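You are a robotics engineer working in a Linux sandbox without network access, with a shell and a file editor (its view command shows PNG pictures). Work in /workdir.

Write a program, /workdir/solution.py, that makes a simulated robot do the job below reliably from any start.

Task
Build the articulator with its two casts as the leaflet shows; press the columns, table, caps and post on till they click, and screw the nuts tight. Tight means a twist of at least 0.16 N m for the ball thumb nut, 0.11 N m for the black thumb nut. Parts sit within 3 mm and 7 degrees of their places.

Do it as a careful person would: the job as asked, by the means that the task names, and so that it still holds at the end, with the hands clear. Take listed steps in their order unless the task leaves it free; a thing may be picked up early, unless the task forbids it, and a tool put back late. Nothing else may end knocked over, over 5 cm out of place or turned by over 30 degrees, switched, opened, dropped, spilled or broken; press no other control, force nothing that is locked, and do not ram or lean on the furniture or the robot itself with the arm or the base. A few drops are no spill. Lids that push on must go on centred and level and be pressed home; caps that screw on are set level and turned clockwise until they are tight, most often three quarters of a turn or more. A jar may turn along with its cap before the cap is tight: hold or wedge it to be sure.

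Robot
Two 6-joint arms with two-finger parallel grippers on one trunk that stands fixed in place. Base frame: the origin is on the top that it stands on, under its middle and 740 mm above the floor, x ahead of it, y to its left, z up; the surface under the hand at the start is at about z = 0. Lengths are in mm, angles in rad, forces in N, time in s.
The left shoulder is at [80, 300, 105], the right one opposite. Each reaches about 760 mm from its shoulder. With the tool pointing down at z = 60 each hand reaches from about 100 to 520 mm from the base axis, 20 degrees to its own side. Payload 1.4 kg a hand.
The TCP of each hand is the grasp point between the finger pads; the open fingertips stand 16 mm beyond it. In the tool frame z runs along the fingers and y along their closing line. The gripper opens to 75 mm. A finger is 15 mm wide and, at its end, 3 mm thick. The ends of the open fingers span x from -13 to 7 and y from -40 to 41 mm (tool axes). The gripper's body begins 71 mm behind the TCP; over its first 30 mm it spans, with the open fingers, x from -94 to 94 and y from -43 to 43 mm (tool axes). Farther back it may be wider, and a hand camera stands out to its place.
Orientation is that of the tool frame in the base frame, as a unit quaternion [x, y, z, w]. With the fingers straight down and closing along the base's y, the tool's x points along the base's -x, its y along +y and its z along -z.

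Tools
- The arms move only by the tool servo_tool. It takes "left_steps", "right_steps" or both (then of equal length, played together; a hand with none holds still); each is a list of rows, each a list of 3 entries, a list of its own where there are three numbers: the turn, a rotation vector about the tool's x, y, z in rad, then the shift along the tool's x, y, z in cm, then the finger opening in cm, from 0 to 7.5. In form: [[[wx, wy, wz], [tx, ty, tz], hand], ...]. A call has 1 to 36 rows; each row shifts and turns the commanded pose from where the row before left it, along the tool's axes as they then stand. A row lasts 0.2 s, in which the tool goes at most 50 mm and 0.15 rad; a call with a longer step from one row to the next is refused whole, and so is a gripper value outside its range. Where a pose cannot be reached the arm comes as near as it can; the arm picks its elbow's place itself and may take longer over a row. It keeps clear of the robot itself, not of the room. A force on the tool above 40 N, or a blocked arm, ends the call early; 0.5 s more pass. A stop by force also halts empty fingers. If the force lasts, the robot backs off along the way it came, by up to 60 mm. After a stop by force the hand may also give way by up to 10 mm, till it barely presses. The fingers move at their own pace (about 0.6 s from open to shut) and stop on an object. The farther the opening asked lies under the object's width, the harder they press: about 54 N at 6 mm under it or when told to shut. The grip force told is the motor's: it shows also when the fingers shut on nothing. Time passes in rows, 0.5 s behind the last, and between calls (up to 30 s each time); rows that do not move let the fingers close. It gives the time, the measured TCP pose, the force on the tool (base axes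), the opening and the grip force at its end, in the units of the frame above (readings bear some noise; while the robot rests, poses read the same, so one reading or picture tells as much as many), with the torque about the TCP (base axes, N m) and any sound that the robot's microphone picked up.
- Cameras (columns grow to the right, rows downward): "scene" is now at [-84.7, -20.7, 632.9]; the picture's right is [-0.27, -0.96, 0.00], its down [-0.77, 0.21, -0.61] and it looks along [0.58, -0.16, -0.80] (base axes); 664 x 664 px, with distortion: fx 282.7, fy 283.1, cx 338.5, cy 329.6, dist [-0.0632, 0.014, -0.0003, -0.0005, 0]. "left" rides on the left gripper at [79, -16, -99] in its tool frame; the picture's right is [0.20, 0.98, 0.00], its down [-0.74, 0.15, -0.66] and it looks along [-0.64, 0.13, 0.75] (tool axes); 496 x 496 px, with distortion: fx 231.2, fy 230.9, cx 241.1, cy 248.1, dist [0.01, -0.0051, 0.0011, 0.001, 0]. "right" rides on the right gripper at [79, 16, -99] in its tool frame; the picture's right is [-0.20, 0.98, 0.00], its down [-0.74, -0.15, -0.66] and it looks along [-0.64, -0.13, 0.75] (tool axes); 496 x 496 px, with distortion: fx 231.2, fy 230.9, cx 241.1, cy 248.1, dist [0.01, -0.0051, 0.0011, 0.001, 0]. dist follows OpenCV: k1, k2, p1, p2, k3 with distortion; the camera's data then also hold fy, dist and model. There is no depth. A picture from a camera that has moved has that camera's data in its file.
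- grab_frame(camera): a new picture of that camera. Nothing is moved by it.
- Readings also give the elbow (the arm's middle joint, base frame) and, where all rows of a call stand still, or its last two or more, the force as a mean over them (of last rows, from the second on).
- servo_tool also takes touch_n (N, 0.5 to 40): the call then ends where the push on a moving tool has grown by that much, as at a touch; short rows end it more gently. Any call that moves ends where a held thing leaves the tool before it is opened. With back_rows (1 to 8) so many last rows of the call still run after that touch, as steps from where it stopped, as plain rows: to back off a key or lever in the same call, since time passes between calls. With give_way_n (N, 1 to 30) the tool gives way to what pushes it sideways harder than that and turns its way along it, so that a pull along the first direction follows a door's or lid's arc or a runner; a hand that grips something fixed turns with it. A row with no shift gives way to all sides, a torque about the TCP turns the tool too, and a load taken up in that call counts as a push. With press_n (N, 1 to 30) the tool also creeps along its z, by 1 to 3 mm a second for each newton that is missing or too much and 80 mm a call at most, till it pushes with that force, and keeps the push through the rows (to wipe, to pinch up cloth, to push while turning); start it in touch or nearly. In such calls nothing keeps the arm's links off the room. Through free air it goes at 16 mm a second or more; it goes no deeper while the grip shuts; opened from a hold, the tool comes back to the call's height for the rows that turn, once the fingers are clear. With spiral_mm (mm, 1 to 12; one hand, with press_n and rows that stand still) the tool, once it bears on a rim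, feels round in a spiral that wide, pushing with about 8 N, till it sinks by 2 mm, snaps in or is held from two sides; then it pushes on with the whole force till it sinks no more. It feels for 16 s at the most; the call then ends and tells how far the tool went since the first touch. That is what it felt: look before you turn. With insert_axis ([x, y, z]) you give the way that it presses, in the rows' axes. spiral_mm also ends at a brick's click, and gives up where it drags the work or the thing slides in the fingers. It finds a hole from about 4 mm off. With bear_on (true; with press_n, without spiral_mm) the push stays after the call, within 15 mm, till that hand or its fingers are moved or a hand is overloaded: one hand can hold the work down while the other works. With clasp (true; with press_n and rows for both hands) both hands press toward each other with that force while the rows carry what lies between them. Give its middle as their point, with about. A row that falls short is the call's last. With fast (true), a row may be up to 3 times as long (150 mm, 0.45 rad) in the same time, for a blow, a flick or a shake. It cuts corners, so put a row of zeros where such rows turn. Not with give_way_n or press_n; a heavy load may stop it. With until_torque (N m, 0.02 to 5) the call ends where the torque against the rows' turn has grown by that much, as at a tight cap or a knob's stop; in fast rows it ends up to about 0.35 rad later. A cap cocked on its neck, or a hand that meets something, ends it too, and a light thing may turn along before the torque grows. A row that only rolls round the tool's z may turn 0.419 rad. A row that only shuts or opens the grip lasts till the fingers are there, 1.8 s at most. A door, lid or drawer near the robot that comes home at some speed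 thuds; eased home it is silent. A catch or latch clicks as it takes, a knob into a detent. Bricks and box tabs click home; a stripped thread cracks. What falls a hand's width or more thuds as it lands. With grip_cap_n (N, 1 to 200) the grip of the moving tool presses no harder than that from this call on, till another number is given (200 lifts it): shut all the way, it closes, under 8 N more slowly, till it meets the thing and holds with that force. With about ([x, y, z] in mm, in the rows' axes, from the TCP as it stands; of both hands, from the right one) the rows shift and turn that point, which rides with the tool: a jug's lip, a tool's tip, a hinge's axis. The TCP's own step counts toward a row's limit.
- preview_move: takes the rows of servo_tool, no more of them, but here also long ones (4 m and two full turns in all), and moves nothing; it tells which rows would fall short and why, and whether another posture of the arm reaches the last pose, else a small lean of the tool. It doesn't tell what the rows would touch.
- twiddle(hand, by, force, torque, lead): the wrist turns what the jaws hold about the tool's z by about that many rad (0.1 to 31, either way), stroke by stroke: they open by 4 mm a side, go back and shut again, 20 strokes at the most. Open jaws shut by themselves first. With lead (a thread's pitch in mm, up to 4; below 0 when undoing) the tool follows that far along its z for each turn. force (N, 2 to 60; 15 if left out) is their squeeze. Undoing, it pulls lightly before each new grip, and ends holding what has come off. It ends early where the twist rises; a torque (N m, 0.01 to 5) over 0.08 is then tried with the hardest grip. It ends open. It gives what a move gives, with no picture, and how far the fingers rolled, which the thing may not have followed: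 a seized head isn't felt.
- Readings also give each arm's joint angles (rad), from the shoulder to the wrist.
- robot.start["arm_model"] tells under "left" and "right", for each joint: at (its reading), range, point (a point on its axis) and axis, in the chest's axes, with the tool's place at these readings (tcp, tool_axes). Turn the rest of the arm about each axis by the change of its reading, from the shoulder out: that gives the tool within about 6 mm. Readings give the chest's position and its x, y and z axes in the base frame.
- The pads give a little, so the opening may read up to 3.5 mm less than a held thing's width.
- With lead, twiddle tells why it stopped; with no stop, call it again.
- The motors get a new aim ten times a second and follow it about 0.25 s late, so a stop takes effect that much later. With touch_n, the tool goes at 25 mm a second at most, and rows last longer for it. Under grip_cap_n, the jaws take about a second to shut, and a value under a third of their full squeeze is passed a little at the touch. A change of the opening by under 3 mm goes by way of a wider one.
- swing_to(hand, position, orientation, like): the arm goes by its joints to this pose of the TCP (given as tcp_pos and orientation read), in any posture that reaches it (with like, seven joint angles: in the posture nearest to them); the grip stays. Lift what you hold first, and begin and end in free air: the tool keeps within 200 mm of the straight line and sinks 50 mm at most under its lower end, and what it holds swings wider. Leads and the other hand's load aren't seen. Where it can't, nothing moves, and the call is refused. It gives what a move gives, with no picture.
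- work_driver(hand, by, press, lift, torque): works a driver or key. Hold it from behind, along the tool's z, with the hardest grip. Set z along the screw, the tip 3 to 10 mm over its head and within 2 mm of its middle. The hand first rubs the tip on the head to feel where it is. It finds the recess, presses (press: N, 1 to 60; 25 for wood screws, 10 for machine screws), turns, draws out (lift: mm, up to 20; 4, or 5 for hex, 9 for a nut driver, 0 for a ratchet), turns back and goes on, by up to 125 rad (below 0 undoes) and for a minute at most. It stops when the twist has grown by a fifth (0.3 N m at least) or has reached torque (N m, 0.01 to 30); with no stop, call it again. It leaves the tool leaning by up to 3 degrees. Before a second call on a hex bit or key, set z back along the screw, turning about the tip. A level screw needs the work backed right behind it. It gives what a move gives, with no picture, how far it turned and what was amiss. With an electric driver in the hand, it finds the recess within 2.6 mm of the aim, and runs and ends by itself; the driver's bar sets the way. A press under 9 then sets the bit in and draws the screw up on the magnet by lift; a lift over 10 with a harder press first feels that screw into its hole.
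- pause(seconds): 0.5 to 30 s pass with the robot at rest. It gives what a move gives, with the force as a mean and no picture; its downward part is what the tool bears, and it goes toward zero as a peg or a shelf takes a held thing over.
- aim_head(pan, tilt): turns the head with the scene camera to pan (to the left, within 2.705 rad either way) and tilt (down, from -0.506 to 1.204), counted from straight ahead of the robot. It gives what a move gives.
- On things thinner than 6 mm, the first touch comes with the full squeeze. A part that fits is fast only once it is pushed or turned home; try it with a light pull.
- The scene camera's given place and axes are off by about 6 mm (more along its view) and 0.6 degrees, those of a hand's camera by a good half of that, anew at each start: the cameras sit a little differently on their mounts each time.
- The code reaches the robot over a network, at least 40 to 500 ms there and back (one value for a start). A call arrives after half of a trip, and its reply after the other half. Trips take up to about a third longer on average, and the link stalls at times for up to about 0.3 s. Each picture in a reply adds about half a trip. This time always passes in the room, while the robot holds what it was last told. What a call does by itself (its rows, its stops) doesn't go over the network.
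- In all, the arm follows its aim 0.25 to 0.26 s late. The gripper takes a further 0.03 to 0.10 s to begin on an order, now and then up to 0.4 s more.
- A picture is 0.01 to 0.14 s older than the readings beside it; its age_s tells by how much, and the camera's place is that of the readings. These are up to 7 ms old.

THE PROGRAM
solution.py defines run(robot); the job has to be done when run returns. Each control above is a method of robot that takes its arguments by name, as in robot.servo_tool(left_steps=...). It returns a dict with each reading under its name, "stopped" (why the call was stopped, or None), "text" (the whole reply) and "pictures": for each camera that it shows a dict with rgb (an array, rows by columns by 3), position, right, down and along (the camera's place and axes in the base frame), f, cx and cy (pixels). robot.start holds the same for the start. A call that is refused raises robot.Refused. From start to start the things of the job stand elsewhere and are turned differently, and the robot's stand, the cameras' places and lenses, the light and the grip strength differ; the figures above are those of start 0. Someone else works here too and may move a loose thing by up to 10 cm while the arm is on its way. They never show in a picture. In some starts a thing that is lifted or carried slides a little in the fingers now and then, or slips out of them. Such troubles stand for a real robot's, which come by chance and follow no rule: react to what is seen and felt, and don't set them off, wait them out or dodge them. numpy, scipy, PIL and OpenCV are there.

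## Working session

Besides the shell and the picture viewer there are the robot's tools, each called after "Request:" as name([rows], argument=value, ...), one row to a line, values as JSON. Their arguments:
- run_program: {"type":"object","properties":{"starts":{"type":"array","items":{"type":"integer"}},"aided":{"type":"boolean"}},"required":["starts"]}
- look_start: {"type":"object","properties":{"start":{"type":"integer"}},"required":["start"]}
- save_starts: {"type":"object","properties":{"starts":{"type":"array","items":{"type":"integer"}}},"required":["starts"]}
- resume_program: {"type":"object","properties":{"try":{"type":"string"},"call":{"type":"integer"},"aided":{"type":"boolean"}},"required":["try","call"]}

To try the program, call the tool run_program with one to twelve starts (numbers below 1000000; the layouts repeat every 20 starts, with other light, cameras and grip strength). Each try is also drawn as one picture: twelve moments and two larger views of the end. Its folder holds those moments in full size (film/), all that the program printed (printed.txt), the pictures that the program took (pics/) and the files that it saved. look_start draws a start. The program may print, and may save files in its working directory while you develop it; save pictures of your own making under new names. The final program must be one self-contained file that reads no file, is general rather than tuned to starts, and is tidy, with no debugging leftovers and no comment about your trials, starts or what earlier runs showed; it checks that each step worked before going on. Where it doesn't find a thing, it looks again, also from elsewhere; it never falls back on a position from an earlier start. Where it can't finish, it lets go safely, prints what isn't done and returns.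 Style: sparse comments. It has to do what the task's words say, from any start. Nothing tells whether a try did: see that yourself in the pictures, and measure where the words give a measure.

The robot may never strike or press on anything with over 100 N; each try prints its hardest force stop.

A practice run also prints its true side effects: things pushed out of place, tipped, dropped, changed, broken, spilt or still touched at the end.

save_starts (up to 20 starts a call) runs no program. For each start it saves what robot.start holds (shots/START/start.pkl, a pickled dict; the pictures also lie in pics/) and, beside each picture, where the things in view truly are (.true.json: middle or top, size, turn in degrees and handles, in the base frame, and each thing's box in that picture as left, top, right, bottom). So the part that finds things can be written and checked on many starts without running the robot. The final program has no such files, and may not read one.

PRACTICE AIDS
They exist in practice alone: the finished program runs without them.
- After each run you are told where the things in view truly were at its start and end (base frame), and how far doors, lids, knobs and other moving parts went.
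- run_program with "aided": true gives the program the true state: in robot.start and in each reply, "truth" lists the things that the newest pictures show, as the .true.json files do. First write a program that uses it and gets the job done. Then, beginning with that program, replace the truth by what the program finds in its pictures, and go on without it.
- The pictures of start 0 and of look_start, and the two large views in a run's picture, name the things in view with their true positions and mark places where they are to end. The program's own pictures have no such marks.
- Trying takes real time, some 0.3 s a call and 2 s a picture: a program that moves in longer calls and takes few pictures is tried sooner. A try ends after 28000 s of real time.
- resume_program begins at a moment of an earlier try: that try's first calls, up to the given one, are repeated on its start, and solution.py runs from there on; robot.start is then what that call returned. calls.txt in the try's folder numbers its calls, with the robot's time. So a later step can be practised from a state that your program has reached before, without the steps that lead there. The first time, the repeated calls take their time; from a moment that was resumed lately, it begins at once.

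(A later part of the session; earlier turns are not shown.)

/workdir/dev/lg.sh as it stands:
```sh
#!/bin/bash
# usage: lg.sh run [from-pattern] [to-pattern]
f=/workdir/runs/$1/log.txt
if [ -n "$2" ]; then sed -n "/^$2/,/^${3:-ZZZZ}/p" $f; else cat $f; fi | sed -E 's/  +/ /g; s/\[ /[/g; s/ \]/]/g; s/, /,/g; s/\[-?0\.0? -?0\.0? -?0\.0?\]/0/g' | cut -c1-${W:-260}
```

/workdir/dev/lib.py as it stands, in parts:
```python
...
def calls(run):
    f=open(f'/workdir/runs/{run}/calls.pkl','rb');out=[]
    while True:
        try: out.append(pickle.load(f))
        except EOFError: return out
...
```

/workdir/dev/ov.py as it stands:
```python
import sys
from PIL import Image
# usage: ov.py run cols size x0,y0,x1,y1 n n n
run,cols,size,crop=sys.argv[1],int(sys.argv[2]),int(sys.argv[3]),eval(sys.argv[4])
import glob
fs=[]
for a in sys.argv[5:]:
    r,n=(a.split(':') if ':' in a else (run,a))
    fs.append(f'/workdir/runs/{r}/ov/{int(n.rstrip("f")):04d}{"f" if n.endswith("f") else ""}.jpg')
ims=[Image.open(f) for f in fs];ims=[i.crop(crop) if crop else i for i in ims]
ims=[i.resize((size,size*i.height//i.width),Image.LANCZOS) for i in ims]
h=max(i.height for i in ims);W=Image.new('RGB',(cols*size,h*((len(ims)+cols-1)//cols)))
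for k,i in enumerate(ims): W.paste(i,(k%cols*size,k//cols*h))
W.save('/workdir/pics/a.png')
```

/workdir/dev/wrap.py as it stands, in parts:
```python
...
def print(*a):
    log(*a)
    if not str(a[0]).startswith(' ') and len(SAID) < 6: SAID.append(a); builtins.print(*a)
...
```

Request:
run_program(starts=[8,9,10,11,12,13,14,15,16,17,18,19], aided=true)

```text
start 8: the program ran to its end; ended at 190 s after 93 calls; force stops 0; side effects: none; picture: runs/015_start8/film.png
truly, at the start (base frame, mm): cross bar middle [230.0, 55.0, 13.0], turned -90.0 degrees; green mounting plate middle [225.0, -200.0, 16.0], turned -90.0 degrees; yellow lower cast middle [230.0, -297.0, 28.0], turned -90.0 degrees; pink wax bite middle [327.0, 60.0, 14.0], turned -90.0 degrees; orange mounting plate middle [320.0, -240.0, 22.0], turned -90.0 degrees; upper frame middle [371.0, -360.0, 21.0], turned -90.0 degrees; yellow lock pin middle [415.0, -170.0, 37.0], turned -90.0 degrees; yellow lock pin middle [415.0, -210.0, 37.0], turned -90.0 degrees; incisal pin middle [415.0, -253.0, 73.0], turned -87.0 degrees; red column middle [420.0, 155.0, 51.0], turned -90.0 degrees; blue column middle [420.0, 220.0, 51.0], turned -90.0 degrees; ball thumb nut middle [360.0, 155.0, 24.0], turned -90.0 degrees; ball thumb nut middle [360.0, 220.0, 24.0], turned -90.0 degrees; incisal table middle [300.0, 155.0, 14.0], turned -90.0 degrees; black thumb nut middle [405.0, -50.0, 15.0], turned -90.0 degrees; teal condyle cap middle [240.0, 160.0, 14.0], turned -90.0 degrees
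truly, at the end (base frame, mm): cross bar middle [230.0, 55.0, 13.0], turned -90.0 degrees; green mounting plate middle [225.0, -200.0, 16.0], turned -90.0 degrees; yellow lower cast middle [230.0, -297.0, 28.0], turned -90.0 degrees; pink wax bite middle [405.0, 62.0, 14.0], turned -84.0 degrees; blue upper cast middle [230.0, -394.0, 32.0], turned -90.0 degrees; orange mounting plate middle [320.0, -240.0, 22.0], turned -90.0 degrees; upper frame middle [371.0, -360.0, 21.0], turned -90.0 degrees; yellow lock pin middle [415.0, -170.0, 37.0], turned -90.0 degrees; yellow lock pin middle [415.0, -210.0, 37.0], turned -90.0 degrees; incisal pin middle [415.0, -252.0, 73.0], turned -88.0 degrees; red column middle [299.0, 9.0, 18.0], turned -65.0 degrees; blue column middle [420.0, 220.0, 51.0], turned -90.0 degrees; ball thumb nut middle [363.0, 115.0, 24.0], turned -96.0 degrees; ball thumb nut middle [360.0, 220.0, 24.0], turned -90.0 degrees; incisal table middle [300.0, 155.0, 14.0], turned -90.0 degrees; black thumb nut middle [405.0, -50.0, 15.0], turned -90.0 degrees
incisal table the incisal table is not where it was

start 9: the program ran to its end; ended at 105 s after 44 calls; force stops 0; side effects: none; picture: runs/015_start9/film.png
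truly, at the start (base frame, mm): cross bar middle [230.0, 55.0, 13.0], turned -90.0 degrees; green mounting plate middle [225.0, -200.0, 16.0], turned -90.0 degrees; yellow lower cast middle [230.0, -297.0, 28.0], turned -90.0 degrees; pink wax bite middle [327.0, 60.0, 14.0], turned -90.0 degrees; orange mounting plate middle [320.0, -240.0, 22.0], turned -90.0 degrees; upper frame middle [372.0, -360.0, 21.0], turned -90.0 degrees; yellow lock pin middle [415.0, -170.0, 37.0], turned -90.0 degrees; yellow lock pin middle [415.0, -210.0, 37.0], turned -90.0 degrees; incisal pin middle [417.0, -248.0, 73.0], turned -87.0 degrees; red column middle [420.0, 155.0, 51.0], turned -90.0 degrees; blue column middle [420.0, 220.0, 51.0], turned -90.0 degrees; ball thumb nut middle [360.0, 155.0, 24.0], turned -90.0 degrees; ball thumb nut middle [360.0, 220.0, 24.0], turned -90.0 degrees; incisal table middle [300.0, 155.0, 14.0], turned -90.0 degrees; black thumb nut middle [405.0, -50.0, 15.0], turned -90.0 degrees; teal condyle cap middle [240.0, 160.0, 14.0], turned -90.0 degrees
truly, at the end (base frame, mm): cross bar middle [230.0, 55.0, 13.0], turned -90.0 degrees; green mounting plate middle [225.0, -200.0, 16.0], turned -90.0 degrees; yellow lower cast middle [230.0, -297.0, 28.0], turned -90.0 degrees; pink wax bite middle [327.0, 60.0, 14.0], turned -90.0 degrees; blue upper cast middle [230.0, -394.0, 32.0], turned -90.0 degrees; orange mounting plate middle [320.0, -240.0, 22.0], turned -90.0 degrees; upper frame middle [372.0, -360.0, 21.0], turned -90.0 degrees; yellow lock pin middle [415.0, -170.0, 37.0], turned -90.0 degrees; yellow lock pin middle [415.0, -210.0, 37.0], turned -90.0 degrees; incisal pin middle [417.0, -248.0, 73.0], turned -87.0 degrees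; red column middle [420.0, 155.0, 51.0], turned -90.0 degrees; blue column middle [420.0, 220.0, 51.0], turned -90.0 degrees; ball thumb nut middle [360.0, 155.0, 24.0], turned -90.0 degrees; ball thumb nut middle [360.0, 220.0, 24.0], turned -90.0 degrees; incisal table middle [300.0, 155.0, 14.0], turned -90.0 degrees; black thumb nut middle [405.0, -50.0, 15.0], turned -90.0 degrees
Trouble('not found: black nut')

start 10: the program ran to its end; ended at 106 s after 44 calls; force stops 0; side effects: none; picture: runs/015_start10/film.png
truly, at the start (base frame, mm): cross bar middle [230.0, 55.0, 13.0], turned -90.0 degrees; green mounting plate middle [225.0, -200.0, 16.0], turned -90.0 degrees; yellow lower cast middle [230.0, -297.0, 28.0], turned -90.0 degrees; pink wax bite middle [327.0, 60.0, 14.0], turned -90.0 degrees; orange mounting plate middle [320.0, -240.0, 22.0], turned -90.0 degrees; upper frame middle [371.0, -360.0, 21.0], turned -90.0 degrees; yellow lock pin middle [415.0, -170.0, 37.0], turned -90.0 degrees; yellow lock pin middle [415.0, -210.0, 37.0], turned -90.0 degrees; incisal pin middle [415.0, -248.0, 73.0], turned -90.0 degrees; red column middle [420.0, 155.0, 51.0], turned -90.0 degrees; blue column middle [420.0, 220.0, 51.0], turned -90.0 degrees; ball thumb nut middle [360.0, 155.0, 24.0], turned -90.0 degrees; ball thumb nut middle [360.0, 220.0, 24.0], turned -90.0 degrees; incisal table middle [300.0, 155.0, 14.0], turned -90.0 degrees; black thumb nut middle [405.0, -50.0, 15.0], turned -90.0 degrees; teal condyle cap middle [240.0, 160.0, 14.0], turned -90.0 degrees
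truly, at the end (base frame, mm): cross bar middle [230.0, 55.0, 13.0], turned -90.0 degrees; green mounting plate middle [225.0, -200.0, 16.0], turned -90.0 degrees; yellow lower cast middle [230.0, -297.0, 28.0], turned -90.0 degrees; pink wax bite middle [327.0, 60.0, 14.0], turned -90.0 degrees; blue upper cast middle [230.0, -394.0, 32.0], turned -90.0 degrees; orange mounting plate middle [320.0, -240.0, 22.0], turned -90.0 degrees; upper frame middle [371.0, -360.0, 21.0], turned -90.0 degrees; yellow lock pin middle [415.0, -170.0, 37.0], turned -90.0 degrees; yellow lock pin middle [415.0, -210.0, 37.0], turned -90.0 degrees; incisal pin middle [415.0, -248.0, 73.0], turned -90.0 degrees; red column middle [420.0, 155.0, 51.0], turned -90.0 degrees; blue column middle [420.0, 220.0, 51.0], turned -90.0 degrees; ball thumb nut middle [360.0, 155.0, 24.0], turned -90.0 degrees; ball thumb nut middle [360.0, 220.0, 24.0], turned -90.0 degrees; incisal table middle [300.0, 155.0, 14.0], turned -90.0 degrees; black thumb nut middle [405.0, -50.0, 15.0], turned -90.0 degrees
Trouble('not found: black nut')

start 11: the program ran to its end; ended at 200 s after 103 calls; force stops 0; side effects: none; picture: runs/015_start11/film.png
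truly, at the start (base frame, mm): cross bar middle [230.0, 55.0, 13.0], turned -90.0 degrees; green mounting plate middle [225.0, -200.0, 16.0], turned -90.0 degrees; yellow lower cast middle [230.0, -297.0, 28.0], turned -90.0 degrees; pink wax bite middle [327.0, 60.0, 14.0], turned -90.0 degrees; orange mounting plate middle [320.0, -240.0, 22.0], turned -90.0 degrees; upper frame middle [372.0, -360.0, 21.0], turned -90.0 degrees; yellow lock pin middle [415.0, -170.0, 37.0], turned -90.0 degrees; yellow lock pin middle [415.0, -210.0, 37.0], turned -90.0 degrees; incisal pin middle [416.0, -248.0, 73.0], turned -89.0 degrees; red column middle [420.0, 155.0, 51.0], turned -90.0 degrees; blue column middle [420.0, 220.0, 51.0], turned -90.0 degrees; ball thumb nut middle [360.0, 155.0, 24.0], turned -90.0 degrees; ball thumb nut middle [360.0, 220.0, 24.0], turned -90.0 degrees; incisal table middle [300.0, 155.0, 14.0], turned -90.0 degrees; black thumb nut middle [405.0, -50.0, 15.0], turned -90.0 degrees; teal condyle cap middle [240.0, 160.0, 14.0], turned -90.0 degrees
truly, at the end (base frame, mm): cross bar middle [230.0, 55.0, 13.0], turned -90.0 degrees; green mounting plate middle [225.0, -200.0, 16.0], turned -90.0 degrees; yellow lower cast middle [229.0, -296.0, 28.0], turned -91.0 degrees; pink wax bite middle [327.0, 60.0, 14.0], turned -90.0 degrees; blue upper cast middle [267.0, -348.0, 32.0], turned -88.0 degrees; orange mounting plate middle [321.0, -227.0, 22.0], turned -90.0 degrees; upper frame middle [320.0, -154.0, 49.0], turned -88.0 degrees; yellow lock pin middle [415.0, -170.0, 37.0], turned -90.0 degrees; yellow lock pin middle [407.0, -134.0, 15.0], turned 45.0 degrees; incisal pin middle [112.0, -163.0, 6.0], turned -26.0 degrees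; red column middle [420.0, 155.0, 51.0], turned -90.0 degrees; blue column middle [420.0, 220.0, 51.0], turned -90.0 degrees; ball thumb nut middle [360.0, 155.0, 24.0], turned -90.0 degrees; ball thumb nut middle [360.0, 220.0, 24.0], turned -90.0 degrees; incisal table middle [300.0, 155.0, 14.0], turned -90.0 degrees; black thumb nut middle [405.0, -50.0, 15.0], turned -90.0 degrees

start 12: the program ran to its end; ended at 209 s after 105 calls; force stops 0; side effects: none; picture: runs/015_start12/film.png
truly, at the start (base frame, mm): cross bar middle [230.0, 55.0, 13.0], turned -90.0 degrees; green mounting plate middle [225.0, -200.0, 16.0], turned -90.0 degrees; yellow lower cast middle [230.0, -297.0, 28.0], turned -90.0 degrees; pink wax bite middle [327.0, 60.0, 14.0], turned -90.0 degrees; blue upper cast middle [230.0, -394.0, 32.0], turned -90.0 degrees; orange mounting plate middle [320.0, -240.0, 22.0], turned -90.0 degrees; upper frame middle [372.0, -360.0, 21.0], turned -90.0 degrees; yellow lock pin middle [415.0, -170.0, 37.0], turned -90.0 degrees; yellow lock pin middle [415.0, -210.0, 37.0], turned -90.0 degrees; incisal pin middle [417.0, -251.0, 73.0], turned -73.0 degrees; red column middle [420.0, 155.0, 51.0], turned -90.0 degrees; blue column middle [420.0, 220.0, 51.0], turned -90.0 degrees; ball thumb nut middle [360.0, 155.0, 24.0], turned -90.0 degrees; ball thumb nut middle [360.0, 220.0, 24.0], turned -90.0 degrees; incisal table middle [300.0, 155.0, 14.0], turned -90.0 degrees; black thumb nut middle [405.0, -50.0, 15.0], turned -90.0 degrees
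truly, at the end (base frame, mm): cross bar middle [230.0, 55.0, 13.0], turned -90.0 degrees; green mounting plate middle [225.0, -200.0, 16.0], turned -90.0 degrees; yellow lower cast middle [230.0, -297.0, 28.0], turned -90.0 degrees; pink wax bite middle [324.0, 65.0, 14.0], turned -93.0 degrees; blue upper cast middle [230.0, -394.0, 32.0], turned -90.0 degrees; orange mounting plate middle [320.0, -240.0, 22.0], turned -90.0 degrees; upper frame middle [372.0, -360.0, 21.0], turned -90.0 degrees; yellow lock pin middle [415.0, -170.0, 37.0], turned -90.0 degrees; yellow lock pin middle [415.0, -210.0, 37.0], turned -90.0 degrees; incisal pin middle [417.0, -251.0, 73.0], turned -73.0 degrees; red column middle [309.0, 4.0, 17.0], turned -72.0 degrees; blue column middle [420.0, 220.0, 51.0], turned -89.0 degrees; ball thumb nut middle [360.0, 155.0, 24.0], turned -90.0 degrees; ball thumb nut middle [386.0, 171.0, 20.0], turned -79.0 degrees; incisal table middle [192.0, -85.0, 33.0], turned -165.0 degrees; black thumb nut middle [405.0, -50.0, 15.0], turned -90.0 degrees

start 13: the program ran to its end; ended at 98 s after 44 calls; force stops 0; side effects: none; picture: runs/015_start13/film.png
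truly, at the start (base frame, mm): cross bar middle [230.0, 55.0, 13.0], turned -90.0 degrees; green mounting plate middle [225.0, -200.0, 16.0], turned -90.0 degrees; yellow lower cast middle [230.0, -297.0, 28.0], turned -90.0 degrees; pink wax bite middle [327.0, 60.0, 14.0], turned -90.0 degrees; blue upper cast middle [230.0, -394.0, 32.0], turned -90.0 degrees; orange mounting plate middle [320.0, -240.0, 22.0], turned -90.0 degrees; upper frame middle [372.0, -360.0, 21.0], turned -90.0 degrees; yellow lock pin middle [415.0, -170.0, 37.0], turned -90.0 degrees; yellow lock pin middle [415.0, -210.0, 37.0], turned -90.0 degrees; incisal pin middle [417.0, -251.0, 73.0], turned -73.0 degrees; red column middle [420.0, 155.0, 51.0], turned -90.0 degrees; blue column middle [420.0, 220.0, 51.0], turned -90.0 degrees; ball thumb nut middle [360.0, 155.0, 24.0], turned -90.0 degrees; ball thumb nut middle [360.0, 220.0, 24.0], turned -90.0 degrees; incisal table middle [300.0, 155.0, 14.0], turned -90.0 degrees; black thumb nut middle [405.0, -50.0, 15.0], turned -90.0 degrees
truly, at the end (base frame, mm): cross bar middle [230.0, 55.0, 13.0], turned -90.0 degrees; green mounting plate middle [225.0, -200.0, 16.0], turned -90.0 degrees; yellow lower cast middle [230.0, -297.0, 28.0], turned -90.0 degrees; pink wax bite middle [327.0, 60.0, 14.0], turned -90.0 degrees; blue upper cast middle [230.0, -394.0, 32.0], turned -90.0 degrees; orange mounting plate middle [320.0, -240.0, 22.0], turned -90.0 degrees; upper frame middle [372.0, -360.0, 21.0], turned -90.0 degrees; yellow lock pin middle [415.0, -170.0, 37.0], turned -90.0 degrees; yellow lock pin middle [415.0, -210.0, 37.0], turned -90.0 degrees; incisal pin middle [417.0, -251.0, 73.0], turned -73.0 degrees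; red column middle [420.0, 155.0, 51.0], turned -90.0 degrees; blue column middle [420.0, 220.0, 51.0], turned -90.0 degrees; ball thumb nut middle [360.0, 155.0, 24.0], turned -90.0 degrees; ball thumb nut middle [360.0, 220.0, 24.0], turned -90.0 degrees; incisal table middle [300.0, 155.0, 14.0], turned -90.0 degrees; black thumb nut middle [405.0, -50.0, 15.0], turned -90.0 degrees
Trouble('not found: black nut')

start 14: the program ran to its end; ended at 102 s after 44 calls; force stops 0; side effects: none; picture: runs/015_start14/film.png
truly, at the start (base frame, mm): cross bar middle [230.0, 55.0, 13.0], turned -90.0 degrees; green mounting plate middle [225.0, -200.0, 16.0], turned -90.0 degrees; yellow lower cast middle [230.0, -297.0, 28.0], turned -90.0 degrees; pink wax bite middle [327.0, 60.0, 14.0], turned -90.0 degrees; orange mounting plate middle [320.0, -240.0, 22.0], turned -90.0 degrees; upper frame middle [372.0, -360.0, 21.0], turned -90.0 degrees; yellow lock pin middle [415.0, -170.0, 37.0], turned -90.0 degrees; yellow lock pin middle [415.0, -210.0, 37.0], turned -90.0 degrees; incisal pin middle [416.0, -248.0, 73.0], turned -87.0 degrees; red column middle [420.0, 155.0, 51.0], turned -90.0 degrees; blue column middle [420.0, 220.0, 51.0], turned -90.0 degrees; ball thumb nut middle [360.0, 155.0, 24.0], turned -90.0 degrees; ball thumb nut middle [360.0, 220.0, 24.0], turned -90.0 degrees; incisal table middle [300.0, 155.0, 14.0], turned -90.0 degrees; black thumb nut middle [405.0, -50.0, 15.0], turned -90.0 degrees; teal condyle cap middle [240.0, 160.0, 14.0], turned -90.0 degrees
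truly, at the end (base frame, mm): cross bar middle [230.0, 55.0, 13.0], turned -90.0 degrees; green mounting plate middle [225.0, -200.0, 16.0], turned -90.0 degrees; yellow lower cast middle [230.0, -297.0, 28.0], turned -90.0 degrees; pink wax bite middle [327.0, 60.0, 14.0], turned -90.0 degrees; blue upper cast middle [230.0, -394.0, 32.0], turned -90.0 degrees; orange mounting plate middle [320.0, -240.0, 22.0], turned -90.0 degrees; upper frame middle [372.0, -360.0, 21.0], turned -90.0 degrees; yellow lock pin middle [415.0, -170.0, 37.0], turned -90.0 degrees; yellow lock pin middle [415.0, -210.0, 37.0], turned -90.0 degrees; incisal pin middle [416.0, -248.0, 73.0], turned -87.0 degrees; red column middle [420.0, 155.0, 51.0], turned -90.0 degrees; blue column middle [420.0, 220.0, 51.0], turned -90.0 degrees; ball thumb nut middle [360.0, 155.0, 24.0], turned -90.0 degrees; ball thumb nut middle [360.0, 220.0, 24.0], turned -90.0 degrees; incisal table middle [300.0, 155.0, 14.0], turned -90.0 degrees; black thumb nut middle [405.0, -50.0, 15.0], turned -90.0 degrees
Trouble('not found: black nut')

start 15: the program ran to its end; ended at 102 s after 44 calls; force stops 0; side effects: none; picture: runs/015_start15/film.png
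truly, at the start (base frame, mm): cross bar middle [230.0, 55.0, 13.0], turned -90.0 degrees; green mounting plate middle [225.0, -200.0, 16.0], turned -90.0 degrees; yellow lower cast middle [230.0, -297.0, 28.0], turned -90.0 degrees; pink wax bite middle [327.0, 60.0, 14.0], turned -90.0 degrees; blue upper cast middle [230.0, -394.0, 32.0], turned -90.0 degrees; orange mounting plate middle [320.0, -240.0, 22.0], turned -90.0 degrees; upper frame middle [372.0, -360.0, 21.0], turned -90.0 degrees; yellow lock pin middle [415.0, -170.0, 37.0], turned -90.0 degrees; yellow lock pin middle [415.0, -210.0, 37.0], turned -90.0 degrees; incisal pin middle [416.0, -248.0, 73.0], turned -87.0 degrees; red column middle [420.0, 155.0, 51.0], turned -90.0 degrees; blue column middle [420.0, 220.0, 51.0], turned -90.0 degrees; ball thumb nut middle [360.0, 155.0, 24.0], turned -90.0 degrees; ball thumb nut middle [360.0, 220.0, 24.0], turned -90.0 degrees; incisal table middle [300.0, 155.0, 14.0], turned -90.0 degrees; black thumb nut middle [405.0, -50.0, 15.0], turned -90.0 degrees
truly, at the end (base frame, mm): cross bar middle [230.0, 55.0, 13.0], turned -90.0 degrees; green mounting plate middle [225.0, -200.0, 16.0], turned -90.0 degrees; yellow lower cast middle [230.0, -297.0, 28.0], turned -90.0 degrees; pink wax bite middle [327.0, 60.0, 14.0], turned -90.0 degrees; blue upper cast middle [230.0, -394.0, 32.0], turned -90.0 degrees; orange mounting plate middle [320.0, -240.0, 22.0], turned -90.0 degrees; upper frame middle [372.0, -360.0, 21.0], turned -90.0 degrees; yellow lock pin middle [415.0, -170.0, 37.0], turned -90.0 degrees; yellow lock pin middle [415.0, -210.0, 37.0], turned -90.0 degrees; incisal pin middle [416.0, -248.0, 73.0], turned -87.0 degrees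; red column middle [420.0, 155.0, 51.0], turned -90.0 degrees; blue column middle [420.0, 220.0, 51.0], turned -90.0 degrees; ball thumb nut middle [360.0, 155.0, 24.0], turned -90.0 degrees; ball thumb nut middle [360.0, 220.0, 24.0], turned -90.0 degrees; incisal table middle [300.0, 155.0, 14.0], turned -90.0 degrees; black thumb nut middle [405.0, -50.0, 15.0], turned -90.0 degrees
Trouble('not found: black nut')

start 16: the program ran to its end; ended at 108 s after 44 calls; force stops 0; side effects: none; picture: runs/015_start16/film.png
truly, at the start (base frame, mm): cross bar middle [230.0, 55.0, 13.0], turned -90.0 degrees; green mounting plate middle [225.0, -200.0, 16.0], turned -90.0 degrees; yellow lower cast middle [230.0, -297.0, 28.0], turned -90.0 degrees; pink wax bite middle [327.0, 60.0, 14.0], turned -90.0 degrees; blue upper cast middle [230.0, -394.0, 32.0], turned -90.0 degrees; orange mounting plate middle [320.0, -240.0, 22.0], turned -90.0 degrees; upper frame middle [372.0, -360.0, 21.0], turned -90.0 degrees; yellow lock pin middle [415.0, -170.0, 37.0], turned -90.0 degrees; yellow lock pin middle [415.0, -210.0, 37.0], turned -90.0 degrees; incisal pin middle [417.0, -248.0, 73.0], turned -81.0 degrees; red column middle [420.0, 155.0, 51.0], turned -90.0 degrees; blue column middle [420.0, 220.0, 51.0], turned -90.0 degrees; ball thumb nut middle [360.0, 155.0, 24.0], turned -90.0 degrees; ball thumb nut middle [360.0, 220.0, 24.0], turned -90.0 degrees; incisal table middle [300.0, 155.0, 14.0], turned -90.0 degrees; black thumb nut middle [405.0, -50.0, 15.0], turned -90.0 degrees
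truly, at the end (base frame, mm): cross bar middle [230.0, 55.0, 13.0], turned -90.0 degrees; green mounting plate middle [225.0, -200.0, 16.0], turned -90.0 degrees; yellow lower cast middle [230.0, -297.0, 28.0], turned -90.0 degrees; pink wax bite middle [327.0, 60.0, 14.0], turned -90.0 degrees; blue upper cast middle [230.0, -394.0, 32.0], turned -90.0 degrees; orange mounting plate middle [320.0, -240.0, 22.0], turned -90.0 degrees; upper frame middle [372.0, -360.0, 21.0], turned -90.0 degrees; yellow lock pin middle [415.0, -170.0, 37.0], turned -90.0 degrees; yellow lock pin middle [415.0, -210.0, 37.0], turned -90.0 degrees; incisal pin middle [417.0, -248.0, 73.0], turned -81.0 degrees; red column middle [420.0, 155.0, 51.0], turned -90.0 degrees; blue column middle [420.0, 220.0, 51.0], turned -90.0 degrees; ball thumb nut middle [360.0, 155.0, 24.0], turned -90.0 degrees; ball thumb nut middle [360.0, 220.0, 24.0], turned -90.0 degrees; incisal table middle [300.0, 155.0, 14.0], turned -90.0 degrees; black thumb nut middle [405.0, -50.0, 15.0], turned -90.0 degrees
Trouble('not found: black nut')

start 17: the program ran to its end; ended at 209 s after 101 calls; force stops 0; side effects: none; picture: runs/015_start17/film.png
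truly, at the start (base frame, mm): cross bar middle [230.0, 55.0, 13.0], turned -90.0 degrees; green mounting plate middle [225.0, -200.0, 16.0], turned -90.0 degrees; yellow lower cast middle [230.0, -297.0, 28.0], turned -90.0 degrees; pink wax bite middle [327.0, 60.0, 14.0], turned -90.0 degrees; blue upper cast middle [230.0, -394.0, 32.0], turned -90.0 degrees; orange mounting plate middle [320.0, -240.0, 22.0], turned -90.0 degrees; upper frame middle [371.0, -360.0, 21.0], turned -90.0 degrees; yellow lock pin middle [415.0, -170.0, 37.0], turned -90.0 degrees; yellow lock pin middle [415.0, -210.0, 37.0], turned -90.0 degrees; incisal pin middle [415.0, -250.0, 73.0], turned -90.0 degrees; red column middle [420.0, 155.0, 51.0], turned -90.0 degrees; blue column middle [420.0, 220.0, 51.0], turned -90.0 degrees; ball thumb nut middle [360.0, 155.0, 24.0], turned -90.0 degrees; ball thumb nut middle [360.0, 220.0, 24.0], turned -90.0 degrees; incisal table middle [300.0, 155.0, 14.0], turned -90.0 degrees; black thumb nut middle [405.0, -50.0, 15.0], turned -90.0 degrees
truly, at the end (base frame, mm): cross bar middle [230.0, 55.0, 13.0], turned -90.0 degrees; green mounting plate middle [235.0, -117.0, 34.0], turned -86.0 degrees; yellow lower cast middle [284.0, -72.0, 51.0], turned -102.0 degrees; pink wax bite middle [327.0, 60.0, 14.0], turned -90.0 degrees; blue upper cast middle [230.0, -394.0, 32.0], turned -90.0 degrees; orange mounting plate middle [320.0, -240.0, 22.0], turned -90.0 degrees; upper frame middle [372.0, -360.0, 21.0], turned -90.0 degrees; yellow lock pin middle [359.0, -38.0, 15.0], turned 35.0 degrees; yellow lock pin middle [415.0, -210.0, 37.0], turned -90.0 degrees; incisal pin middle [415.0, -250.0, 73.0], turned -90.0 degrees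; red column middle [420.0, 155.0, 51.0], turned -90.0 degrees; blue column middle [420.0, 220.0, 51.0], turned -90.0 degrees; ball thumb nut middle [360.0, 155.0, 24.0], turned -90.0 degrees; ball thumb nut middle [360.0, 220.0, 24.0], turned -90.0 degrees; incisal table middle [300.0, 155.0, 14.0], turned -90.0 degrees; black thumb nut middle [401.0, -49.0, 15.0], turned -96.0 degrees

start 18: the program ran to its end; ended at 99 s after 44 calls; force stops 0; side effects: none; picture: runs/015_start18/film.png
truly, at the start (base frame, mm): cross bar middle [230.0, 55.0, 13.0], turned -90.0 degrees; green mounting plate middle [225.0, -200.0, 16.0], turned -90.0 degrees; yellow lower cast middle [230.0, -297.0, 28.0], turned -90.0 degrees; pink wax bite middle [327.0, 60.0, 14.0], turned -90.0 degrees; blue upper cast middle [230.0, -394.0, 32.0], turned -90.0 degrees; orange mounting plate middle [320.0, -240.0, 22.0], turned -90.0 degrees; upper frame middle [371.0, -360.0, 21.0], turned -90.0 degrees; yellow lock pin middle [415.0, -170.0, 37.0], turned -90.0 degrees; yellow lock pin middle [415.0, -210.0, 37.0], turned -90.0 degrees; incisal pin middle [415.0, -250.0, 73.0], turned -90.0 degrees; red column middle [420.0, 155.0, 51.0], turned -90.0 degrees; blue column middle [420.0, 220.0, 51.0], turned -90.0 degrees; ball thumb nut middle [360.0, 155.0, 24.0], turned -90.0 degrees; ball thumb nut middle [360.0, 220.0, 24.0], turned -90.0 degrees; incisal table middle [300.0, 155.0, 14.0], turned -90.0 degrees; black thumb nut middle [405.0, -50.0, 15.0], turned -90.0 degrees
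truly, at the end (base frame, mm): cross bar middle [230.0, 55.0, 13.0], turned -90.0 degrees; green mounting plate middle [225.0, -200.0, 16.0], turned -90.0 degrees; yellow lower cast middle [230.0, -297.0, 28.0], turned -90.0 degrees; pink wax bite middle [327.0, 60.0, 14.0], turned -90.0 degrees; blue upper cast middle [230.0, -394.0, 32.0], turned -90.0 degrees; orange mounting plate middle [320.0, -240.0, 22.0], turned -90.0 degrees; upper frame middle [371.0, -360.0, 21.0], turned -90.0 degrees; yellow lock pin middle [415.0, -170.0, 37.0], turned -90.0 degrees; yellow lock pin middle [415.0, -210.0, 37.0], turned -90.0 degrees; incisal pin middle [415.0, -250.0, 73.0], turned -90.0 degrees; red column middle [420.0, 155.0, 51.0], turned -90.0 degrees; blue column middle [420.0, 220.0, 51.0], turned -90.0 degrees; ball thumb nut middle [360.0, 155.0, 24.0], turned -90.0 degrees; ball thumb nut middle [360.0, 220.0, 24.0], turned -90.0 degrees; incisal table middle [300.0, 155.0, 14.0], turned -90.0 degrees; black thumb nut middle [405.0, -50.0, 15.0], turned -90.0 degrees
Trouble('not found: black nut')

start 19: the program ran to its end; ended at 198 s after 85 calls; force stops 0; side effects: none; picture: runs/015_start19/film.png
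truly, at the start (base frame, mm): cross bar middle [230.0, 55.0, 13.0], turned -90.0 degrees; green mounting plate middle [225.0, -200.0, 16.0], turned -90.0 degrees; yellow lower cast middle [230.0, -297.0, 28.0], turned -90.0 degrees; pink wax bite middle [327.0, 60.0, 14.0], turned -90.0 degrees; orange mounting plate middle [320.0, -240.0, 22.0], turned -90.0 degrees; upper frame middle [371.0, -360.0, 21.0], turned -90.0 degrees; yellow lock pin middle [415.0, -170.0, 37.0], turned -90.0 degrees; yellow lock pin middle [415.0, -210.0, 37.0], turned -90.0 degrees; incisal pin middle [415.0, -250.0, 73.0], turned -90.0 degrees; red column middle [420.0, 155.0, 51.0], turned -90.0 degrees; blue column middle [420.0, 220.0, 51.0], turned -90.0 degrees; ball thumb nut middle [360.0, 155.0, 24.0], turned -90.0 degrees; ball thumb nut middle [360.0, 220.0, 24.0], turned -90.0 degrees; incisal table middle [300.0, 155.0, 14.0], turned -90.0 degrees; black thumb nut middle [405.0, -50.0, 15.0], turned -90.0 degrees; teal condyle cap middle [240.0, 160.0, 14.0], turned -90.0 degrees
truly, at the end (base frame, mm): cross bar middle [230.0, 55.0, 13.0], turned -90.0 degrees; green mounting plate middle [225.0, -200.0, 16.0], turned -90.0 degrees; yellow lower cast middle [230.0, -297.0, 28.0], turned -90.0 degrees; pink wax bite middle [327.0, 60.0, 14.0], turned -90.0 degrees; blue upper cast middle [247.0, -198.0, 44.0], turned -142.0 degrees; orange mounting plate middle [316.0, -182.0, 32.0], turned -88.0 degrees; upper frame middle [326.0, -248.0, 21.0], turned -93.0 degrees; yellow lock pin middle [415.0, -170.0, 37.0], turned -90.0 degrees; yellow lock pin middle [415.0, -210.0, 37.0], turned -90.0 degrees; incisal pin middle [417.0, -248.0, 73.0], turned -15.0 degrees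; red column middle [420.0, 155.0, 51.0], turned -90.0 degrees; blue column middle [420.0, 220.0, 51.0], turned -90.0 degrees; ball thumb nut middle [360.0, 155.0, 24.0], turned -90.0 degrees; ball thumb nut middle [360.0, 220.0, 24.0], turned -90.0 degrees; incisal table middle [300.0, 155.0, 14.0], turned -90.0 degrees; black thumb nut middle [405.0, -50.0, 15.0], turned -90.0 degrees
incisal pin missed the incisal pin
right lock pin the right lock pin is not where it was
```

```bash
cd /workdir; for s in 9 13 16; do echo == $s; grep -E "FIND" runs/015_start$s/log.txt | sed -E 's/  +/ /g; s/, /,/g' | tail -n +2 | cut -c1-330 | head -n 8; done
```

```text
== 9
 FIND 7.0s {'incisal table': ([407,-47],[0.98,93.08,0.85,0.63]),'upper cast': ([231,-394],[0.96,369.32,0.98,0.8]),'upper frame': ([431,-360],[0.87,687.7,0.91,0.95]),'left lock pin': ([416,-170],[0.94,69.34,0.57,0.57])} still ['cross bar','black nut','post','incisal pin','right lock pin']
 FIND 2.2s {'cross bar': ([230,55],[0.99,434.95,0.98,1.0])} still ['black nut','post','incisal pin','right lock pin']
 FIND 0.5s {} still ['black nut','post','incisal pin','right lock pin']
 FIND 0.7s {} still ['black nut','post','incisal pin','right lock pin']
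 FIND 0.7s {'incisal pin': ([415,-251],[0.91,177.1,0.67,0.72]),'right lock pin': ([415,-210],[0.94,65.9,0.83,0.53])} still ['black nut','post']
 FIND 0.4s {} still ['black nut','post']
 FIND 0.4s {} still ['black nut','post']
 FIND 0.5s {'post': ([300,220],[0.9,191.19,0.97,1.0])} still ['black nut']
== 13
 FIND 7.2s {'incisal table': ([407,-47],[0.99,77.73,0.88,0.56]),'upper cast': ([231,-394],[0.98,386.85,0.96,0.8]),'upper frame': ([431,-360],[0.88,685.81,0.92,0.95]),'left lock pin': ([416,-170],[1.0,54.42,0.82,0.43])} still ['cross bar','black nut','post','incisal pin','right lock pin']
 FIND 2.5s {'cross bar': ([230,55],[0.99,438.42,0.95,1.0])} still ['black nut','post','incisal pin','right lock pin']
 FIND 0.7s {'right lock pin': ([416,-210],[0.9,50.17,0.75,0.58])} still ['black nut','post','incisal pin']
 FIND 0.5s {} still ['black nut','post','incisal pin']
 FIND 0.4s {'incisal pin': ([415,-251],[0.95,178.67,0.64,0.72])} still ['black nut','post']
 FIND 0.2s {} still ['black nut','post']
 FIND 0.4s {} still ['black nut','post']
 FIND 0.5s {'post': ([300,221],[0.96,201.96,0.98,1.0])} still ['black nut']
== 16
 FIND 5.9s {'incisal table': ([406,-48],[0.98,67.37,0.79,0.49]),'upper cast': ([230,-394],[0.98,382.33,0.98,0.8]),'upper frame': ([430,-360],[0.87,679.59,0.91,0.95]),'left lock pin': ([415,-170],[0.99,72.31,0.73,0.58])} still ['cross bar','black nut','post','incisal pin','right lock pin']
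 FIND 1.6s {'cross bar': ([230,55],[0.99,444.32,0.98,1.0])} still ['black nut','post','incisal pin','right lock pin']
 FIND 0.6s {'right lock pin': ([415,-210],[0.91,47.96,0.69,0.58])} still ['black nut','post','incisal pin']
 FIND 0.5s {} still ['black nut','post','incisal pin']
 FIND 0.5s {'incisal pin': ([415,-251],[0.98,177.18,0.59,0.72])} still ['black nut','post']
 FIND 0.2s {} still ['black nut','post']
 FIND 0.4s {} still ['black nut','post']
 FIND 0.5s {'post': ([300,221],[0.97,181.28,0.99,1.0])} still ['black nut']
```

```bash
cd /workdir; W=250 dev/lg.sh 015_start19 "DROP upper frame" | sed -n 5,32p; grep -h "DROP" runs/015_start{8,11,12,17,19}/log.txt; grep -h -B0 "grip_cap_n=200" runs/01[345]_start*/log.txt | grep -o "gap [0-9.]* [0-9.]*" | sort -k2 -n | awk '$2>25 && $2<33' | tr '\n' ';'
```

```text
60 t145 r=5rows [-23.1 -2.3 79.5] [-0.02 0.26 -0.11] g75 -> [408.4,-235.6,136.9] F [-1.9,-0.1,0.2] M [-0.06,0.01,-0.03] gap 74.7 0.1
61 LOOK right 0.8s all 0.83 {'incisal pin': [0.61,228.75,0.95,0.68]}
SNAP 61
 plan 0.8s right c0.39 grip0 pitch 16 slant 14 yaw -1
62 t149 r=6rows [-11. -10.7 -30.1] [0.06 -0.24 0.12] g28 -> [417.2,-244.4,165.7] F [5.7,1.8,3.6] M [0.02,0.04,0.08] gap 27.7 0.1
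63 LOOK right 0.6s all 0.83 {'incisal pin': [0.64,231.0,0.86,0.69]}
64 t152 r=3rows [7.3 -0.8 31.8] [0. -0.01 0.02] g28 -> [419.1,-246.7,134.0] F [5.4,1.3,3.0] M [0.02,0.04,0.04] gap 27.7 0.1
65 LOOK right 1.1s all 0.84 {}
66 t155 r=5rows [-8.8 1.2 8.2] [-0.07 0.07 0.02] g28 -> [429.7,-245.9,128.7] F [1.9,0.9,1.8] M [-0.04,0.01,-0.09] gap 27.7 0.0
67 t156 r=1rows 0 0 g0 grip_cap_n=200 -> [430.5,-246.3,128.3] F [-4.2,-0.5,-2.1] M [-0.04,-0.02,0.01] gap 0.0 46.2
incisal pin missed the incisal pin
 plan 2.5s right c0.59 grip0 pitch 24 slant 25 yaw -52
68 t163 r=17rows [36.4 32.4 11.8] [0.28 -0.21 0.84] g28 -> [408.2,-204.7,107.1] F [4.0,2.0,1.7] M [-0.05,0.05,0.04] gap 27.8 0.2
69 LOOK right 0.9s all 0.76 {'incisal pin': [0.42,283.85,0.83,0.74],'right lock pin': [0.35,124.48,0.75,0.56]}
right lock pin the right lock pin is not where it was
70 t173 r=34rows [73.3 -192.1 -58.4] [-0.17 0.3 -0.79] g75 -> [232.1,-333.8,171.1] F [3.0,0.8,2.9] M [-0.02,0.01,-0.08] gap 74.8 0.0
71 LOOK right 0.4s all 0.83 {}
SNAP 71
72 t176 r=7rows [-28.6 183.9 0.7] [-0.04 0.05 -0.56] g75 -> [230.0,-154.4,175.5] F [-2.3,-2.8,-3.0] M [-0.01,-0.06,0.05] gap 74.8 0.1
73 LOOK right 0.6s all 0.87 {}
SNAP 73
74 t180 r=8rows [-64.5 -255.8 -38.5] [0.2 -0.4 0.8] g75 -> [309.1,-388.4,218.0] F [1.6,-0.7,-0.5] M [0.01,-0.01,-0.05] gap 74.8 0.1
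75 t183 l=11rows [45.6 -414.2 57.4] [0.29 0.35 0.94] g75 -> [232.1,11.5,171.4] F [-3.0,5.6,-4.4] M [-0.01,0.02,-0.05] gap 74.9 0.0
76 LOOK left 0.6s all 0.87 {}
SNAP 76
77 t186 l=7rows [86.6 143.9 -12.6] [-0.05 0.07 -0.26] g75 -> [233.1,177.0,173.7] F [2.1,-1.1,2.6] M [-0.01,0.0,0.01] gap 74.9 0.1
78 LOOK left 0.6s all 0.90 {}
SNAP 78
DROP red column [308.86 -27.65  57.18] 7 8
DROP left ball nut [353.64  47.59  84.85] 3 7
DROP left teal cap [299.69 107.73 118.24] 4 9
DROP post [313.97 -84.76 163.92] 10 10
DROP upper cast [ 285.54 -304.01   74.08] 5 13
DROP orange plate [ 309.82 -170.93   68.93] 2 7
DROP upper frame [ 329.   -100.53  164.45] 14 16
DROP incisal pin [188.46  96.89 190.2 ] 14 21
DROP right lock pin [ 331.57 -122.43  137.18] 5 7
DROP red column [306.   -23.69  55.92] 7 9
DROP left ball nut [357.55  88.85  94.55] 5 10
DROP incisal table [186.63 -81.23  51.1 ] 12 12
DROP left teal cap [303.32 -27.62 167.32] 8 8
DROP post [339.67 114.12  94.52] 3 10
DROP lower cast [241.13 -85.92  58.87] 8 9
DROP green plate [242.61 -85.43  52.12] 6 6
DROP black nut [343.49 -46.31  83.03] 2 7
DROP red cap [286.02 -63.87 120.56] 4 9
DROP left lock pin [351.24 -87.27 112.92] 4 7
DROP upper cast [ 277.28 -141.09  111.24] 9 13
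DROP orange plate [ 280.88 -110.9   115.23] 4 7
DROP upper frame [ 408.09 -234.31  162.12] 9 16
gap 28.6 56.8;gap 28.8 50.6;gap 30.6 54.8;gap 30.9 49.5;
```

```bash
cd /workdir; for s in 8 11 12 17 19; do echo $s $(grep LOOK runs/015_start$s/log.txt | cut -d' ' -f1 | tail -n 7); done; python3 - <<'EOF'
exec(open('/workdir/dev/lib.py').read())
C=calls('015_start11');r=C[-1][2];print(r.keys());print(r['truth'][:3] if isinstance(r['truth'],list) else r['truth'])
EOF
```

```text
8 79 81 84 86 89 91 93
11 89 91 94 96 99 101 103
12 91 93 96 98 101 103 105
17 87 89 92 94 97 99 101
19 71 73 76 78 81 83 85
dict_keys(['stopped', 'text', 'taken', 'truth', 'pictures'])
[{'name': 'cross bar', 'centre': [230.0, 55.0, 13.0], 'size': [136.0, 22.0, 10.0], 'yaw': -90.0, 'tilt': 0, 'foot_top_z': [8.0, 18.0]}, {'name': 'green mounting plate', 'centre': [225.0, -200.0, 16.0], 'size': [64.0, 55.0, 16.0], 'yaw': -90.0, 'tilt': 0, 'foot_top_z': [8.0, 24.0]}, {'name': 'yellow lower cast', 'centre': [229.0, -296.0, 28.0], 'size': [64.0, 55.0, 40.0], 'yaw': -91.0, 'tilt': 0, 'foot_top_z': [8.0, 48.0]}]
```

```bash
cd /workdir; python3 dev/ov.py x 3 660 "(0,300,992,992)" 015_start8:84 015_start8:86 015_start11:81 015_start11:91 015_start12:96 015_start12:98 015_start17:89 015_start17:97 015_start19:73 2>&1 || ls runs/015_start11/ov
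```

```text
Traceback (most recent call last):
  File "/workdir/dev/ov.py", line 10, in <module>
    ims=[Image.open(f) for f in fs];ims=[i.crop(crop) if crop else i for i in ims]
         ~~~~~~~~~~^^^
FileNotFoundError: [Errno 2] No such file or directory: '/workdir/runs/015_start11/ov/0081.jpg'
0005.jpg
0005f.jpg
0007.jpg
0007f.jpg
0009.jpg
0009f.jpg
0012.jpg
0012f.jpg
0014.jpg
0014f.jpg
0017.jpg
0017f.jpg
0019.jpg
0019f.jpg
0021.jpg
0021f.jpg
0024.jpg
0024f.jpg
0027.jpg
0029.jpg
0035.jpg
0037.jpg
0039.jpg
0041.jpg
0047.jpg
0049.jpg
0051.jpg
0053.jpg
0059.jpg
0061.jpg
0063.jpg
0065.jpg
0071.jpg
0074.jpg
0077.jpg
0079.jpg
0085.jpg
0087.jpg
0089.jpg
0091.jpg
0094.jpg
0096.jpg
0099.jpg
0101.jpg
0103.jpg
```

View /workdir/pics/a.png

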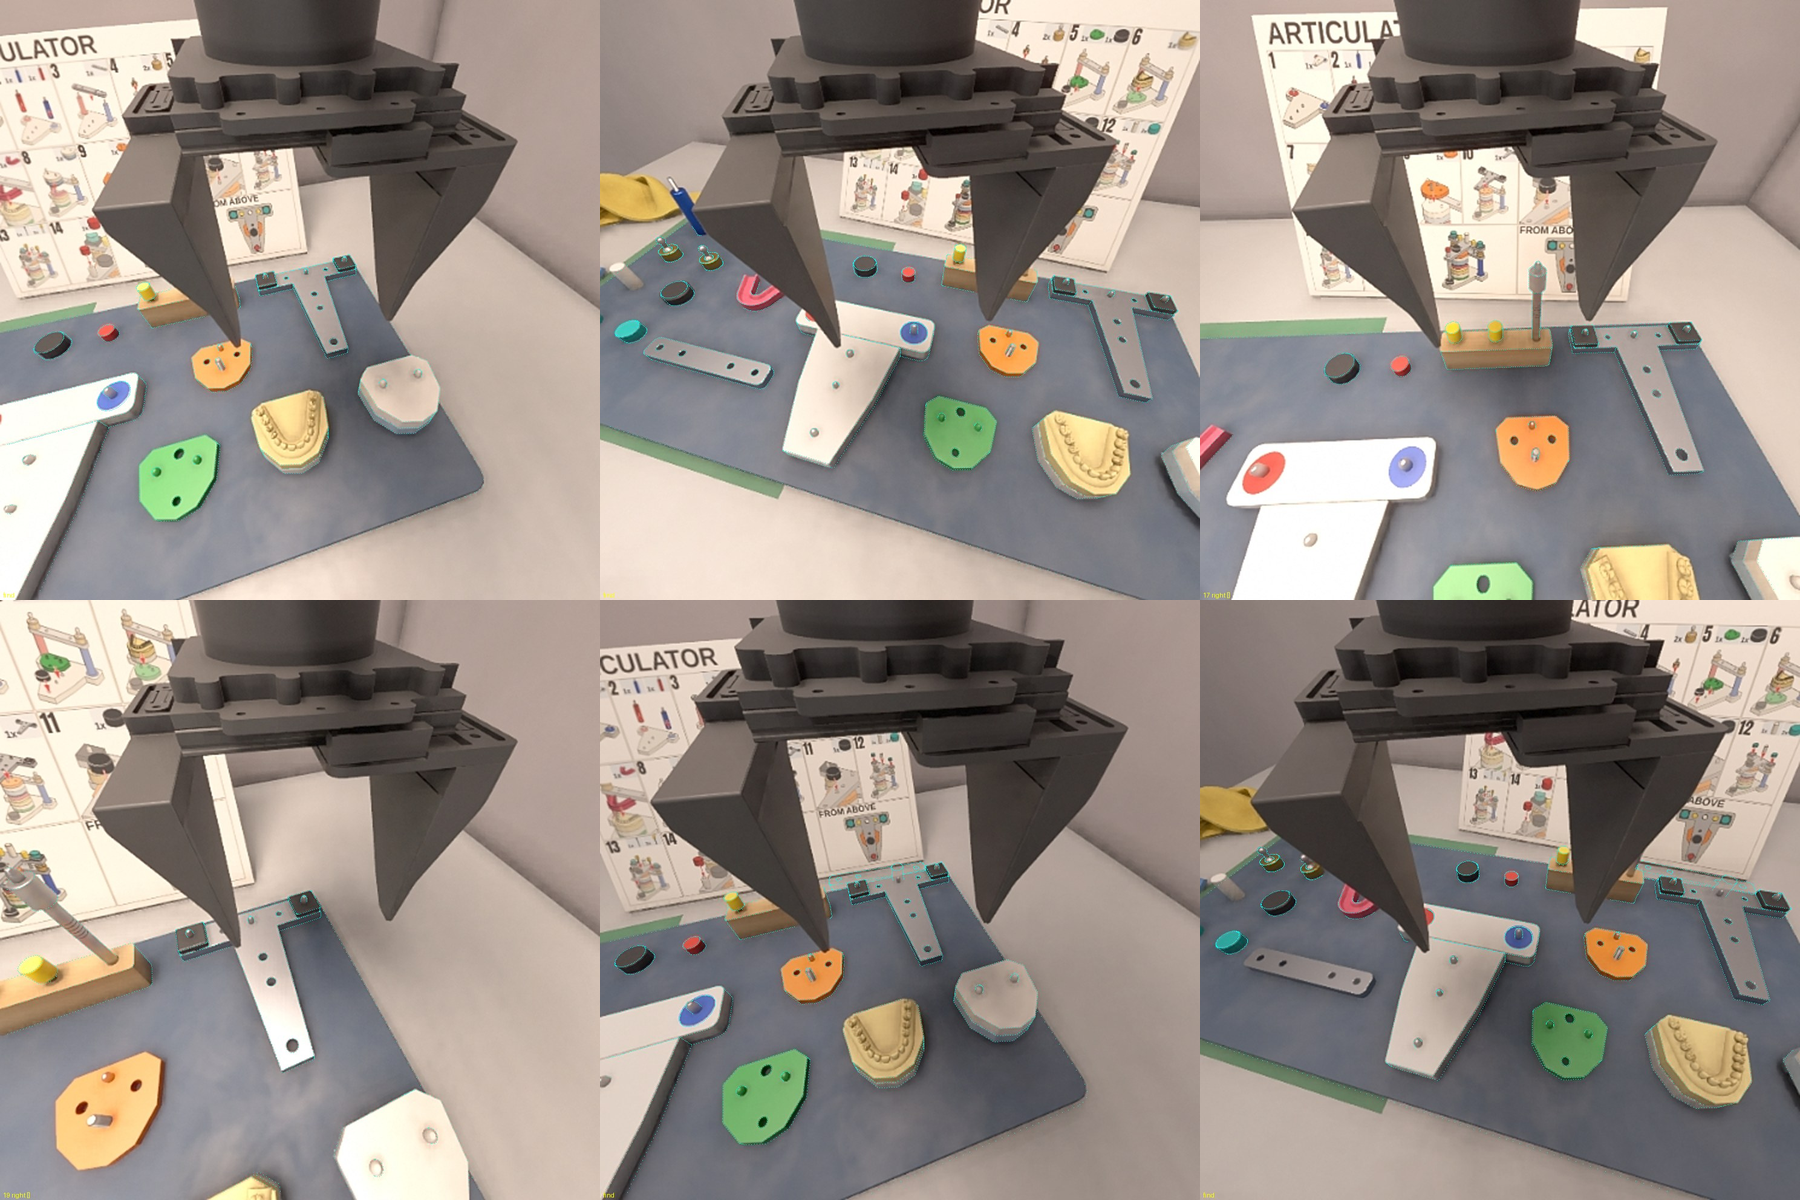

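```bash
cd /workdir; python3 dev/ov.py x 3 600 "(0,330,992,992)" 015_start8:84 015_start8:86 015_start11:89 015_start11:91 015_start12:96 015_start12:98 015_start17:89 015_start17:97 015_start19:73 015_start19:61 015_start19:63 015_start19:65
```

```text
(no output)
```

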